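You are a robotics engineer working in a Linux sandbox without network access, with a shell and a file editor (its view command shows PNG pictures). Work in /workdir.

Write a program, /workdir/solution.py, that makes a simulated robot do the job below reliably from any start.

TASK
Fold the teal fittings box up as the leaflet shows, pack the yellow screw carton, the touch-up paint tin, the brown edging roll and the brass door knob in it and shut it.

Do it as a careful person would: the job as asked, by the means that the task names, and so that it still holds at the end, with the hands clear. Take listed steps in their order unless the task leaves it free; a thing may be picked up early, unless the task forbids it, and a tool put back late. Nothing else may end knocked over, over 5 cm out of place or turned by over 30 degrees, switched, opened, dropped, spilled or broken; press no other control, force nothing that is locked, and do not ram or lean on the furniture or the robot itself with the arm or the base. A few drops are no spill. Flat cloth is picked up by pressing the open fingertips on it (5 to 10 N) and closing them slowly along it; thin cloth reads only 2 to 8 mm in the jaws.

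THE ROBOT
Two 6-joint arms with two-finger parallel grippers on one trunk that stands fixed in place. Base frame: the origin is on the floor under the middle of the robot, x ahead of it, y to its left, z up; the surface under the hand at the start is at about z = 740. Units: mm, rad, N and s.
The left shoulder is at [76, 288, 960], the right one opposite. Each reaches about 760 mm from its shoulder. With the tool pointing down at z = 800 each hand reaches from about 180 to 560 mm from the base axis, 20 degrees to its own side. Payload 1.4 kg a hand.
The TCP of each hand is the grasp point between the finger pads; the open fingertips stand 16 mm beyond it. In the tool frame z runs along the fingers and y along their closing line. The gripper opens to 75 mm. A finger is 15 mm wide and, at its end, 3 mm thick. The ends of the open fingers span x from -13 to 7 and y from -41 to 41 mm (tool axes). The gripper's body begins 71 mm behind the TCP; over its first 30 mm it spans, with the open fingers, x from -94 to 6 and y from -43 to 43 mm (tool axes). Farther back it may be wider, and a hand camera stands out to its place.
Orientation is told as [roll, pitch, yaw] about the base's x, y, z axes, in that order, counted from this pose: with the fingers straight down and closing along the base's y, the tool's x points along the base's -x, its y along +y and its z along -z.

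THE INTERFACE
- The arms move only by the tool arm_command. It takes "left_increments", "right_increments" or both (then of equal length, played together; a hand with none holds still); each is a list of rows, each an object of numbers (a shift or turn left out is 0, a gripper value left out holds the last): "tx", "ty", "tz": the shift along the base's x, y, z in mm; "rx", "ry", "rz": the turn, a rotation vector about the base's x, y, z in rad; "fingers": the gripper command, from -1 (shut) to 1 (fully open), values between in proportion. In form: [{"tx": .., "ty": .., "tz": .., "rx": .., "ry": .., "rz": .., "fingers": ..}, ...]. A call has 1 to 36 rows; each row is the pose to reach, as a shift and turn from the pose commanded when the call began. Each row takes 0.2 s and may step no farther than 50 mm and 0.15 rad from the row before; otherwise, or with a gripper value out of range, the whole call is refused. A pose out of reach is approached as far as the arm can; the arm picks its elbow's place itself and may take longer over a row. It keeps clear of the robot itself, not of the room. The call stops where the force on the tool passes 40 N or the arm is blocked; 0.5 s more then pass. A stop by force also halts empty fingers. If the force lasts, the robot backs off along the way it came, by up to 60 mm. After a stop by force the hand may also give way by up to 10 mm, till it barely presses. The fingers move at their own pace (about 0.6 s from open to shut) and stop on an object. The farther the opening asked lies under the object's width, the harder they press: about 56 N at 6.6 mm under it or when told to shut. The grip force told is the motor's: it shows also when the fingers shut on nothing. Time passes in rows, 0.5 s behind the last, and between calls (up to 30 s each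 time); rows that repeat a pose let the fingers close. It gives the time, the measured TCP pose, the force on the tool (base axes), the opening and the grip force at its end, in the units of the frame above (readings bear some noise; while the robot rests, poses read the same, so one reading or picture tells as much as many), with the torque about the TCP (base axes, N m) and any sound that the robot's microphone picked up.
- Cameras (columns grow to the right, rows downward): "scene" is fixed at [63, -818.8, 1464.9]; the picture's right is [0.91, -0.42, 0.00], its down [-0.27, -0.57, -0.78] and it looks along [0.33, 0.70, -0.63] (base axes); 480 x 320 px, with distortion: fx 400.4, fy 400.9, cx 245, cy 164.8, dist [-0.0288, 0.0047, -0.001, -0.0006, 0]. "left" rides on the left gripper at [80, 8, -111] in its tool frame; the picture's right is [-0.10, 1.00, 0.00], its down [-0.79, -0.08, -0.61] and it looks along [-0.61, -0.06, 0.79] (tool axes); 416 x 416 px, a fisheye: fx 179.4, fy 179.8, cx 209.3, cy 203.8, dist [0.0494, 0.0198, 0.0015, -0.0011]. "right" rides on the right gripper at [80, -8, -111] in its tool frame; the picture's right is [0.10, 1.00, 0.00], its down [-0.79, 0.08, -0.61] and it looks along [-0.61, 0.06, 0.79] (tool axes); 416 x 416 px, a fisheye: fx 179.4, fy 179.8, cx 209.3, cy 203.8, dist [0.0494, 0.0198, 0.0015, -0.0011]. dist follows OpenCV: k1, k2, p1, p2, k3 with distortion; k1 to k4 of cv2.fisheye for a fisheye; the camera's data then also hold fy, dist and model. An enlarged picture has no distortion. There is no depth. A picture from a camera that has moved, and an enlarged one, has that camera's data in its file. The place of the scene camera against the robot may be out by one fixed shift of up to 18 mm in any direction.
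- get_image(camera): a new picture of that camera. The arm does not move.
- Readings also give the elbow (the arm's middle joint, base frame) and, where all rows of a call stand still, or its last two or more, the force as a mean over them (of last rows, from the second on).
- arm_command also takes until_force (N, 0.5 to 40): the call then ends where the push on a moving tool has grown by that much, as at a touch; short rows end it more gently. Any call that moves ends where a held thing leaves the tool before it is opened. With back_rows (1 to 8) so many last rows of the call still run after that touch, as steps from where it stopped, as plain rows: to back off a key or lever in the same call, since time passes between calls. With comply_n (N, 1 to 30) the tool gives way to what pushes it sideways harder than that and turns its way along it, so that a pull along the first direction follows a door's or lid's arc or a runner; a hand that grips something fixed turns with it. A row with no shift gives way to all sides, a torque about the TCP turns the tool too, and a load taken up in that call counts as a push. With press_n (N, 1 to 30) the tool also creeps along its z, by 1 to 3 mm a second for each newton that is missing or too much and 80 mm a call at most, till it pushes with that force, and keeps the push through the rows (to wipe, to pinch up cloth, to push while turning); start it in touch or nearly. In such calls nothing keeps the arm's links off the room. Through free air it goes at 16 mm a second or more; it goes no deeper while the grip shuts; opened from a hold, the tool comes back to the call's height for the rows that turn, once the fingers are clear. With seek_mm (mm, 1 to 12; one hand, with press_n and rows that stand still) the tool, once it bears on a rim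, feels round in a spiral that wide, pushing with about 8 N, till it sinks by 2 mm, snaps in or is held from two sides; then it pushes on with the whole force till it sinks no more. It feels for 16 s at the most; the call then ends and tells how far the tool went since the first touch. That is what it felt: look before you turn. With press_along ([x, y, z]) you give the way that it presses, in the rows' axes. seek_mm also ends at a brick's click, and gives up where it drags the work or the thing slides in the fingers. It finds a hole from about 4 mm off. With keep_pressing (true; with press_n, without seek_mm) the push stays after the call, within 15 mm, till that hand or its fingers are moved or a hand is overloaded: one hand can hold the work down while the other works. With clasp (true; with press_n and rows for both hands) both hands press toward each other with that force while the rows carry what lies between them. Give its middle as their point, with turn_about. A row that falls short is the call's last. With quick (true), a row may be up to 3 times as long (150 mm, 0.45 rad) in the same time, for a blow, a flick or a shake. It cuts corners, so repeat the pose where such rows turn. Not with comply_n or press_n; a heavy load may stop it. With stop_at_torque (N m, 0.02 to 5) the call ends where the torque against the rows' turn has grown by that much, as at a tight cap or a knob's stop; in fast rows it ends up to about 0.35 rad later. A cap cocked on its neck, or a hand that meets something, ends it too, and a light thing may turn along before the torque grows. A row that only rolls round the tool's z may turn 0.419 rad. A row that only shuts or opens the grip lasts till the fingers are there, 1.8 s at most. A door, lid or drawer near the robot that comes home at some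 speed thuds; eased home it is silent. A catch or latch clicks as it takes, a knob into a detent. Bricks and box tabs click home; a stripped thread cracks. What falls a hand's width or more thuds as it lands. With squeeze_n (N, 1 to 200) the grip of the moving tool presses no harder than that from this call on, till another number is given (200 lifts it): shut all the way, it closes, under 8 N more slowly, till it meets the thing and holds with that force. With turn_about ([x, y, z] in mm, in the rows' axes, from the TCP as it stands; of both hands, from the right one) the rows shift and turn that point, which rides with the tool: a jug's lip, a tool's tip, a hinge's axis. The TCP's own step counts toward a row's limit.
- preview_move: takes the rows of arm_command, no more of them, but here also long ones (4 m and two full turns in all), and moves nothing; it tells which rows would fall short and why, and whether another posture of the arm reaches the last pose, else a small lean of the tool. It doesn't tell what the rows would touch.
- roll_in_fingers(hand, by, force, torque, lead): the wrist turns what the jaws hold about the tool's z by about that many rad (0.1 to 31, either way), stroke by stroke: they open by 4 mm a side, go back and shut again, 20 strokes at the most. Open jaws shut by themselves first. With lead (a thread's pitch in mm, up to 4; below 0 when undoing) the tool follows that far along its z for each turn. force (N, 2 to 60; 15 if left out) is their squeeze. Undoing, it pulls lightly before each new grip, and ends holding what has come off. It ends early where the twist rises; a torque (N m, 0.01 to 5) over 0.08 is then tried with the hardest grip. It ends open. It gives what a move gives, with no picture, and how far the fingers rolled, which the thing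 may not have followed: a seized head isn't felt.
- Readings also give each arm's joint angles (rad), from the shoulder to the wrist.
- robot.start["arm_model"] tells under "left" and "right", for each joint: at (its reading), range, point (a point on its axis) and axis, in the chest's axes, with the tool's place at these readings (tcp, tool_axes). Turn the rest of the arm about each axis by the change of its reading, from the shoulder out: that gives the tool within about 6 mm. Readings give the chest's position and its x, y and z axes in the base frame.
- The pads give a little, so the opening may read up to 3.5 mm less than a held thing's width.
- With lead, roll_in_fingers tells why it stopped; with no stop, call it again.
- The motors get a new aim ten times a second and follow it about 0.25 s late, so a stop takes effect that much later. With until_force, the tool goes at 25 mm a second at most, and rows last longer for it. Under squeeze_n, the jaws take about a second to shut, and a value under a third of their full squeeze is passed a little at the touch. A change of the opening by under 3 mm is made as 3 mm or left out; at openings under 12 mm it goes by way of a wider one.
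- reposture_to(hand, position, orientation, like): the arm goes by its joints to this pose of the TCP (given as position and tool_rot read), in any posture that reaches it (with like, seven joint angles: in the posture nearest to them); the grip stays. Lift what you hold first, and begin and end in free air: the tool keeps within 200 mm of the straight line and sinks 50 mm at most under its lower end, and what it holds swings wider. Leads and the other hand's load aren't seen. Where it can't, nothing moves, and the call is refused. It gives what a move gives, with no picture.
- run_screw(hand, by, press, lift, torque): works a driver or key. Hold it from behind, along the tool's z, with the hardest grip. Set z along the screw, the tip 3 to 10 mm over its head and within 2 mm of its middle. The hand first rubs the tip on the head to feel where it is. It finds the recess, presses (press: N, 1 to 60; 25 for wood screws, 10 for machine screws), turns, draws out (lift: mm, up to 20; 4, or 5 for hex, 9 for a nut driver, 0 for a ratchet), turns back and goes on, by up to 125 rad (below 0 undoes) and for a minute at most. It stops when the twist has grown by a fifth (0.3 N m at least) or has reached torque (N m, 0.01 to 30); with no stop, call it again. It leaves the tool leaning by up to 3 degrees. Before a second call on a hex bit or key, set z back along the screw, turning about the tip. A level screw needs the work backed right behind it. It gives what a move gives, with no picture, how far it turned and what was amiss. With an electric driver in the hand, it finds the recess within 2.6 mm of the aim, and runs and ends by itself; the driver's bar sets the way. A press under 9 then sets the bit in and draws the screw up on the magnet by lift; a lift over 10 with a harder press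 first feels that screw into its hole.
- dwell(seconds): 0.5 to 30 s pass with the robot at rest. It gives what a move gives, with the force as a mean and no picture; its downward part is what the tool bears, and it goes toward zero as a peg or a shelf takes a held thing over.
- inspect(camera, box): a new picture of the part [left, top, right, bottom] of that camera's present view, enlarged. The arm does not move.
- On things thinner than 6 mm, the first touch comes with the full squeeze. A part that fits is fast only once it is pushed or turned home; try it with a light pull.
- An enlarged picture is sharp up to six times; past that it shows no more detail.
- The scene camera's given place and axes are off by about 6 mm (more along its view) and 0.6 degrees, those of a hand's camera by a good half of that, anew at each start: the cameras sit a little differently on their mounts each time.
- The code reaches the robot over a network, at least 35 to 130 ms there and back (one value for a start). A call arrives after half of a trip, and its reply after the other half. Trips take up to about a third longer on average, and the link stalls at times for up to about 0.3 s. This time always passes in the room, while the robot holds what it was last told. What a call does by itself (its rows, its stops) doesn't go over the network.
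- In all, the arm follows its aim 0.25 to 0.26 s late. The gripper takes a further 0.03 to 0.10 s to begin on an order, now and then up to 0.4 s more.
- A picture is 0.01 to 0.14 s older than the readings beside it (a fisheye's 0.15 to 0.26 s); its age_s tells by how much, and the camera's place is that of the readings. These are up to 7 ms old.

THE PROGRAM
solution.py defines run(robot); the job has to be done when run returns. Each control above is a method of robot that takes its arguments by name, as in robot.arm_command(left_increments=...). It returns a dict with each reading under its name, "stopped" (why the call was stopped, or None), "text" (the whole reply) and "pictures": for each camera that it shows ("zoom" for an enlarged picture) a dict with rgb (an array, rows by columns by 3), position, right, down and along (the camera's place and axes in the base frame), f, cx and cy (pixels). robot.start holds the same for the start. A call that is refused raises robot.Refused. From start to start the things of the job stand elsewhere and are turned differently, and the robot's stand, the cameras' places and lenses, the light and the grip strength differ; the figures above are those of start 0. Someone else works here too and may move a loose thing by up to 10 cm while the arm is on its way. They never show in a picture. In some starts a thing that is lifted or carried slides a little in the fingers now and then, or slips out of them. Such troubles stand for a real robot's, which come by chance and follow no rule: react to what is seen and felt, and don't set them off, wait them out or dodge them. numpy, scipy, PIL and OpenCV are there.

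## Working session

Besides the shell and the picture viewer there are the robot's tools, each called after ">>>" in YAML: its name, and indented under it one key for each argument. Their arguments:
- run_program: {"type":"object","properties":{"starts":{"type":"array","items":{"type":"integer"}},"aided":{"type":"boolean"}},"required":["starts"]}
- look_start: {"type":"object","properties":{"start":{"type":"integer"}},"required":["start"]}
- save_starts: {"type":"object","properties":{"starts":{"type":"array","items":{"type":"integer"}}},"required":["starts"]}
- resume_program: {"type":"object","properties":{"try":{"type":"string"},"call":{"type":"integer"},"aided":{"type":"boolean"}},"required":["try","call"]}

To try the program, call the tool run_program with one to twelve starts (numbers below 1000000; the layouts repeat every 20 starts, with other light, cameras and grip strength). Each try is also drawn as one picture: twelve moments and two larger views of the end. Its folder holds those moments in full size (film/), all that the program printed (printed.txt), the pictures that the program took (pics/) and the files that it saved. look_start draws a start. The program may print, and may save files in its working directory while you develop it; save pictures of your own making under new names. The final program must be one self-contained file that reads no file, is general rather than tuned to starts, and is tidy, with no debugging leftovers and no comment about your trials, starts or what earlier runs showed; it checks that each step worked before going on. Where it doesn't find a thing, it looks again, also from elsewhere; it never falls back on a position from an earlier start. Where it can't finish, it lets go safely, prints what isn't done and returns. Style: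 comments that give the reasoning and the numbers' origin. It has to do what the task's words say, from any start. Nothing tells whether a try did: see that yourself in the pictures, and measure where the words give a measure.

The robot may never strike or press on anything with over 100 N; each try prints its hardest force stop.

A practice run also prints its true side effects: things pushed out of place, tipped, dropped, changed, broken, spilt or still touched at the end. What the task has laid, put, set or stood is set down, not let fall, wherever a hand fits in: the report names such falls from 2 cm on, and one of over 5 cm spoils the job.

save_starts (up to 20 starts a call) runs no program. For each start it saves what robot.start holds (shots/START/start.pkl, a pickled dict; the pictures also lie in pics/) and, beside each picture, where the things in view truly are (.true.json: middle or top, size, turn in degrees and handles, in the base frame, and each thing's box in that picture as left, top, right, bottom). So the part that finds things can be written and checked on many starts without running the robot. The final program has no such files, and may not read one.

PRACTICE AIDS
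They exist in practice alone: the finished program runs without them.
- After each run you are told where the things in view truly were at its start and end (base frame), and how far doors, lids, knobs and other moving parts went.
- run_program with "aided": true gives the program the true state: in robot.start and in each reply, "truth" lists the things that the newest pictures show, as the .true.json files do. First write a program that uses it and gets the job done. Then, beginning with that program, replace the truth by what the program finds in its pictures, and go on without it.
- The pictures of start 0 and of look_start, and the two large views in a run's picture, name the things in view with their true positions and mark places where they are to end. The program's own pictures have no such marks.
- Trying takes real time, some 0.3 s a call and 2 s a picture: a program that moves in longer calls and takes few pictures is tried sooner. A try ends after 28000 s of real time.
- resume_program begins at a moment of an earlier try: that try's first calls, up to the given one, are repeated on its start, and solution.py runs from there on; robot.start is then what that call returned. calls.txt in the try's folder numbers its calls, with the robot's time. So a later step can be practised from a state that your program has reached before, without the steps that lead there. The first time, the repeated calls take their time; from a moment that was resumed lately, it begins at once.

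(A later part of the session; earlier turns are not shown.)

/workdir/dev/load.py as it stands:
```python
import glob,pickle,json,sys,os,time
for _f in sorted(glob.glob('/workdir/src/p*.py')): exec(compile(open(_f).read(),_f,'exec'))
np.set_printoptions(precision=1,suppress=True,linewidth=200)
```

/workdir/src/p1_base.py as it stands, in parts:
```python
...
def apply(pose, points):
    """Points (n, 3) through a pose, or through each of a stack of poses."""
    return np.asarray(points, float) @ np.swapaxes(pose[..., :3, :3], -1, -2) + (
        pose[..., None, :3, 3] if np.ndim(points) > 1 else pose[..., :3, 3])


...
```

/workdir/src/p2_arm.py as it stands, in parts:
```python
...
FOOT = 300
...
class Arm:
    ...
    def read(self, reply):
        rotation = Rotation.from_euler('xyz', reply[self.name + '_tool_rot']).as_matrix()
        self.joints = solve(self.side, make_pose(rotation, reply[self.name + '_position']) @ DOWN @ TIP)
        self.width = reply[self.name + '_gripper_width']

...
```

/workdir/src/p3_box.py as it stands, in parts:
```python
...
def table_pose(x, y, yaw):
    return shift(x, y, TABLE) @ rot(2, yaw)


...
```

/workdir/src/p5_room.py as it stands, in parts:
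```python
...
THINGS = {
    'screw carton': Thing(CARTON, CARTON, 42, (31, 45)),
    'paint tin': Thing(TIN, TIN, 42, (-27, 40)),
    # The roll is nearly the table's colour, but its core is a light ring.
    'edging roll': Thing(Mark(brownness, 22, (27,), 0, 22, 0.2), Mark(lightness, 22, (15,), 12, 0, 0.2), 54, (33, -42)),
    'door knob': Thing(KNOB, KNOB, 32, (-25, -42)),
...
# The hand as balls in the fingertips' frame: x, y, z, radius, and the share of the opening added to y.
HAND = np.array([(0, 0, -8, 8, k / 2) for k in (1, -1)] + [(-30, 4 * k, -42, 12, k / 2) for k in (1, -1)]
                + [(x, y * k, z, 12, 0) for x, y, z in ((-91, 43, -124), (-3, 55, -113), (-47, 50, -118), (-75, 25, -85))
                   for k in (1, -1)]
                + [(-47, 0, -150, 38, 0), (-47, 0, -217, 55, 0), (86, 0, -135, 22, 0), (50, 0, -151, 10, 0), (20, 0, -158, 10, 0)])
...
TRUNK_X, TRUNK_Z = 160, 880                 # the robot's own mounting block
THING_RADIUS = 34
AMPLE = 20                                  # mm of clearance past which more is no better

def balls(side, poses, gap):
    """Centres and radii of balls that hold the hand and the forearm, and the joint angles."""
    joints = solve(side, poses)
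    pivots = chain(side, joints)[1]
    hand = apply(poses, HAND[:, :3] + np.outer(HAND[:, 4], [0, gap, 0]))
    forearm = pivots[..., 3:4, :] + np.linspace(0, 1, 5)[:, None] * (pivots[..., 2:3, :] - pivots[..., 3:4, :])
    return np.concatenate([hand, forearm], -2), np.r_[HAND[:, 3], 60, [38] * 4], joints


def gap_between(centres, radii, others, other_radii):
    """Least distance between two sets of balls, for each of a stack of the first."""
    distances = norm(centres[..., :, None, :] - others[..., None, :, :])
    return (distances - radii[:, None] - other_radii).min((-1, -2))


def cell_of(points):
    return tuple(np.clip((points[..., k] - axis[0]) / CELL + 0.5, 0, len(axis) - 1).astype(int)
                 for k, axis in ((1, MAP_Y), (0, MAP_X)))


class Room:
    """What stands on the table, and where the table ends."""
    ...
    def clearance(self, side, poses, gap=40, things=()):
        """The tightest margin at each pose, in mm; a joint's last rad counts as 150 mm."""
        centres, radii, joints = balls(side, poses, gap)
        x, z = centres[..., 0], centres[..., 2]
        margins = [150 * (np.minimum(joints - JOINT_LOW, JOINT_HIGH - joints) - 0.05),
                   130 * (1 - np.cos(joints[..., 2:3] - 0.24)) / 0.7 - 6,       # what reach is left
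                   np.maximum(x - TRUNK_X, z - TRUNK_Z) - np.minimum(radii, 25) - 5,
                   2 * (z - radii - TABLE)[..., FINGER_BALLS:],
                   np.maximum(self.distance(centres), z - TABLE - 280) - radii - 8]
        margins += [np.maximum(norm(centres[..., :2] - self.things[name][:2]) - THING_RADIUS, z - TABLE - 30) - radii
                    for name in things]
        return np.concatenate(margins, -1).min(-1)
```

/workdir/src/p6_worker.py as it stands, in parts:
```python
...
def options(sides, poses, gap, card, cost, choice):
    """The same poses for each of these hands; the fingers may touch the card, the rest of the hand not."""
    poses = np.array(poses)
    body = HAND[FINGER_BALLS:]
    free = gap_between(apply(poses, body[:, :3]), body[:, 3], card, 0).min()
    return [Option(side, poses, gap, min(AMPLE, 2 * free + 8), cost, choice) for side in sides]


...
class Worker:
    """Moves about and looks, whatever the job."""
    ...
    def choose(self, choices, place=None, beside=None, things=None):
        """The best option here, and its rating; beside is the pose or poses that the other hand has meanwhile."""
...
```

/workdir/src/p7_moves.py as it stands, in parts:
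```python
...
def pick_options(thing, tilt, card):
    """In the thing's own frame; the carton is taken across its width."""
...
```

```bash
cd /workdir && cat > dev/probe1d.py <<'EOF'
exec(open('dev/load.py').read())
B,F=pickle.load(open('/tmp/BF.pkl','rb'))
Pb=np.array([b[0] for b in B])
def corner(a,b): return np.hypot(np.maximum(a,0),np.maximum(b,0))+np.minimum(np.maximum(a,b),0)
H=np.array([(x,y*k,z,r,s*k) for x,y,z,r,s in ((0,0,-8,8,.5),(-30,4,-42,12,.5),(-4,6,-45,11,.5),(-55,8,-60,12,.5),(-4,11,-78,12,.5),(-84,10,-82,12,.5),(-91,43,-124,12,0),(-3,55,-113,12,0),(-47,50,-118,12,0)) for k in (1,-1)]
   +[(-47, 0, -150, 38, 0), (-47, 0, -217, 55, 0), (86, 0, -135, 22, 0), (55, 0, -148, 10, 0), (25, 0, -156, 10, 0)],float)
c=apply(Pb,H[:,:3]+np.outer(H[:,4],[0,75,0])); r=H[:,3]
d=np.minimum(corner(c[...,0]-160,c[...,2]-860),corner(np.hypot(c[...,0]-60,c[...,1]-300)-56,c[...,2]-1015))-r
k=d.argmin(1); m=d.min(1); print(np.percentile(m,[0,1,10,50,90,99,100]))
for j in np.unique(k): print(j,H[j],(k==j).sum(),np.percentile(m[k==j],[0,10,50,90,100]))
EOF
python3 dev/probe1d.py
```

```text
[-20.5 -16.5  -6.9   3.3   9.6  12.7  18.5]
0 [ 0.   0.  -8.   8.   0.5] 49 [-7.  -0.3  4.1  6.3  8.9]
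1 [ 0.   0.  -8.   8.  -0.5] 67 [-7.4 -0.5  3.8  7.3 10.6]
2 [-30.    4.  -42.   12.    0.5] 1 [1.5 1.5 1.5 1.5 1.5]
3 [-30.   -4.  -42.   12.   -0.5] 20 [-0.5 -0.3  5.1 10.3 11.6]
4 [ -4.    6.  -45.   11.    0.5] 14 [ 3.3  3.9  6.3 10.4 11.5]
5 [ -4.   -6.  -45.   11.   -0.5] 21 [ 1.3  3.9  6.5  9.9 18.5]
6 [-55.    8.  -60.   12.    0.5] 1 [11.1 11.1 11.1 11.1 11.1]
7 [-55.   -8.  -60.   12.   -0.5] 8 [ 3.3  3.6  6.4  8.7 11.5]
8 [ -4.   11.  -78.   12.    0.5] 15 [ 1.4  6.9  8.4 10.2 11.2]
9 [ -4.  -11.  -78.   12.   -0.5] 21 [ 5.5  6.3  8.1 10.8 15.5]
10 [-84.   10.  -82.   12.    0.5] 9 [ 6.1  6.7  8.6 11.9 13.1]
11 [-84.  -10.  -82.   12.   -0.5] 58 [ 6.3  7.4  9.7 11.5 13. ]
13 [ -91.  -43. -124.   12.    0.] 26 [-17.1  -7.8   0.8   7.3   8.6]
14 [  -3.   55. -113.   12.    0.] 20 [-16.9  -3.    2.7   9.7  15.1]
15 [  -3.  -55. -113.   12.    0.] 60 [-19.1 -11.6  -0.    6.3  11.2]
16 [ -47.   50. -118.   12.    0.] 1 [14.8 14.8 14.8 14.8 14.8]
18 [ -47.    0. -150.   38.    0.] 1 [-7.2 -7.2 -7.2 -7.2 -7.2]
20 [  86.    0. -135.   22.    0.] 205 [-20.5  -9.7  -2.1   5.6   8.7]
```

```bash
cd /workdir && python3 - <<'EOF'
import re
p='src/p5_room.py'; s=open(p).read()
a=s.index('HAND = np.array'); b=s.index('THING_RADIUS')
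s=s[:a]+'''HAND = np.array([(x, y * k, z, radius, share * k) for x, y, z, radius, share in (
    (0, 0, -8, 8, 0.5), (-30, 4, -42, 12, 0.5), (-4, 6, -45, 11, 0.5), (-4, 11, -78, 12, 0.5), (-84, 10, -82, 12, 0.5),
    (-91, 43, -124, 12, 0), (-3, 55, -113, 12, 0), (-47, 50, -118, 12, 0)) for k in (1, -1)]
                + [(-47, 0, -150, 38, 0), (-47, 0, -217, 55, 0), (86, 0, -135, 22, 0), (50, 0, -151, 10, 0), (20, 0, -158, 10, 0)])
FINGER_BALLS = 6
# The robot keeps its hands off its mounting block (front, top) and the arms' feet (radius, top), as preview_move tells.
BLOCK, COLUMN, OWN_MARGIN = (160, 860), (56, 1015), 8
'''+s[b:]
s=s.replace('''    hand = apply(poses, HAND[:, :3] + np.outer(HAND[:, 4], [0, gap, 0]))
''','''    hand = apply(poses, hand_centres(gap))
''').replace('''def balls(side''','''def hand_centres(gap):
    return HAND[:, :3] + np.outer(HAND[:, 4], [0, gap, 0])


def balls(side''').replace('''def cell_of(''','''def past_corner(ahead, above):
    """Distance from a block, given how far a point is before its side and over its top."""
    return np.hypot(np.maximum(ahead, 0), np.maximum(above, 0)) + np.minimum(np.maximum(ahead, above), 0)


def cell_of(''').replace('''        x, z = centres[..., 0], centres[..., 2]
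''','''        x, y, z = np.moveaxis(centres, -1, 0)
        column = past_corner(np.hypot(x - 60, abs(y) - FOOT) - COLUMN[0], z - COLUMN[1])
''').replace('''                   np.maximum(x - TRUNK_X, z - TRUNK_Z) - np.minimum(radii, 25) - 5,
''','''                   past_corner(x - BLOCK[0], z - BLOCK[1]) - radii - OWN_MARGIN,
                   (column - radii - OWN_MARGIN)[..., :len(HAND)],
''')
open(p,'w').write(s)
p='src/p6_worker.py'; s=open(p).read()
s=s.replace('''    body = HAND[FINGER_BALLS:]
    free = gap_between(apply(poses, body[:, :3]), body[:, 3], card, 0).min()
''','''    free = gap_between(apply(poses, hand_centres(gap)[FINGER_BALLS:]), HAND[FINGER_BALLS:, 3], card, 0).min()
''')
open(p,'w').write(s)
EOF
cat > dev/v4.py <<'EOF'
exec(open('dev/load.py').read())
FULL=dict(zip(THINGS,('yellow screw carton','touch-up paint tin','brown edging roll','brass door knob')))
W=Worker.__new__(Worker); W.room=Room()
for n in range(20):
    T={}
    for f in glob.glob(f'shots/{n}/**/*.true.json',recursive=True):
        d=json.load(open(f))
        for t in (d if isinstance(d,list) else d.get('things',d.get('truth'))): T[t['name']]=t
    o=[]
    for name,th in THINGS.items():
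        if FULL[name] not in T: o.append(name[-4:]+' unseen'); continue
        t=T[FULL[name]]; place=np.array([*t['centre'][:2],t['yaw'] if 'cart' in name else 0])
        ch=[op for tilt in (20,10,30,0,38,-10,-20) for op in pick_options(th,tilt,np.array([[0,0,-500.]]))]
        op,r=W.choose(ch,place,things=[]); g=table_pose(*place)@op.choice
        o.append(f"{name[-4:]} {place[0]:.0f},{place[1]:.0f} {'LR'[op.side<0]}{r:.0f}"+(f" t{np.degrees(np.arcsin(op.choice[2,0]*-1)):.0f} h{np.degrees(np.arctan2(-g[1,0],-g[0,0])):.0f} <<<" if r<8 else ''))
    print(n,*o,sep=' | ')
EOF
python3 dev/v4.py
```

```text
0 | rton 284,270 L20 |  tin 196,156 L5 t-20 h-0 <<< | roll 515,-183 R20 | knob 278,-347 R20
1 | rton 437,281 L20 |  tin 462,153 L20 | roll 255,-393 R19 | knob 392,-337 R20
2 | rton 374,353 L20 |  tin 319,249 L20 | roll 223,-197 R10 | knob 489,-233 R20
3 | rton 476,127 L20 |  tin 489,246 L20 | roll 494,-368 R20 | knob 341,-436 R20
4 | rton 440,145 L20 |  tin 541,194 L20 | roll 440,-240 R20 | knob 253,-269 R17
5 | rton 330,326 L18 |  tin 473,320 L20 | roll 525,-170 R20 | knob 437,-328 R20
6 | rton 205,227 L-25 t20 h-96 <<< |  tin 502,207 L20 | roll 331,-241 R20 | knob 564,-254 R20
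7 | rton 373,303 L20 |  tin 558,207 L20 | roll 442,-299 R20 | knob 274,-196 R20
8 | rton 602,316 L18 |  tin 488,359 L20 | roll 382,-269 R20 | knob 345,-99 L20
9 | rton 320,199 L20 |  tin 563,147 L20 | roll 394,-245 R20 | knob 381,-336 R20
10 | rton 265,130 L20 |  tin 520,223 L20 | roll 305,-261 R20 | knob 456,-322 R20
11 | rton 283,237 L15 |  tin 363,290 L20 | roll 418,-197 R20 | knob 286,-207 R20
12 | rton 470,358 L20 |  tin 559,372 L20 | roll 492,-179 R20 | knob 575,-147 R20
13 | rton 353,244 L20 |  tin 451,187 L20 | roll 510,-389 R20 | knob 347,-271 R20
14 | rton 522,370 L20 |  tin 366,263 L20 | roll 605,-235 R20 | knob 568,-104 R20
15 | rton 349,58 L20 |  tin 649,149 L16 | roll 287,-444 R20 | knob 476,-452 R20
16 | rton 437,311 L20 |  tin 347,461 L20 | roll 370,-259 R20 | knob 504,-150 R20
17 | rton 312,137 R20 |  tin 448,114 L20 | roll 482,-363 R20 | knob 413,-302 R20
18 | rton 389,285 L20 |  tin 557,237 L20 | roll 333,-344 R20 | knob 457,-215 R20
19 | rton 415,225 L20 |  tin 276,239 L20 | roll 283,-301 R20 | knob 456,-223 R20
```

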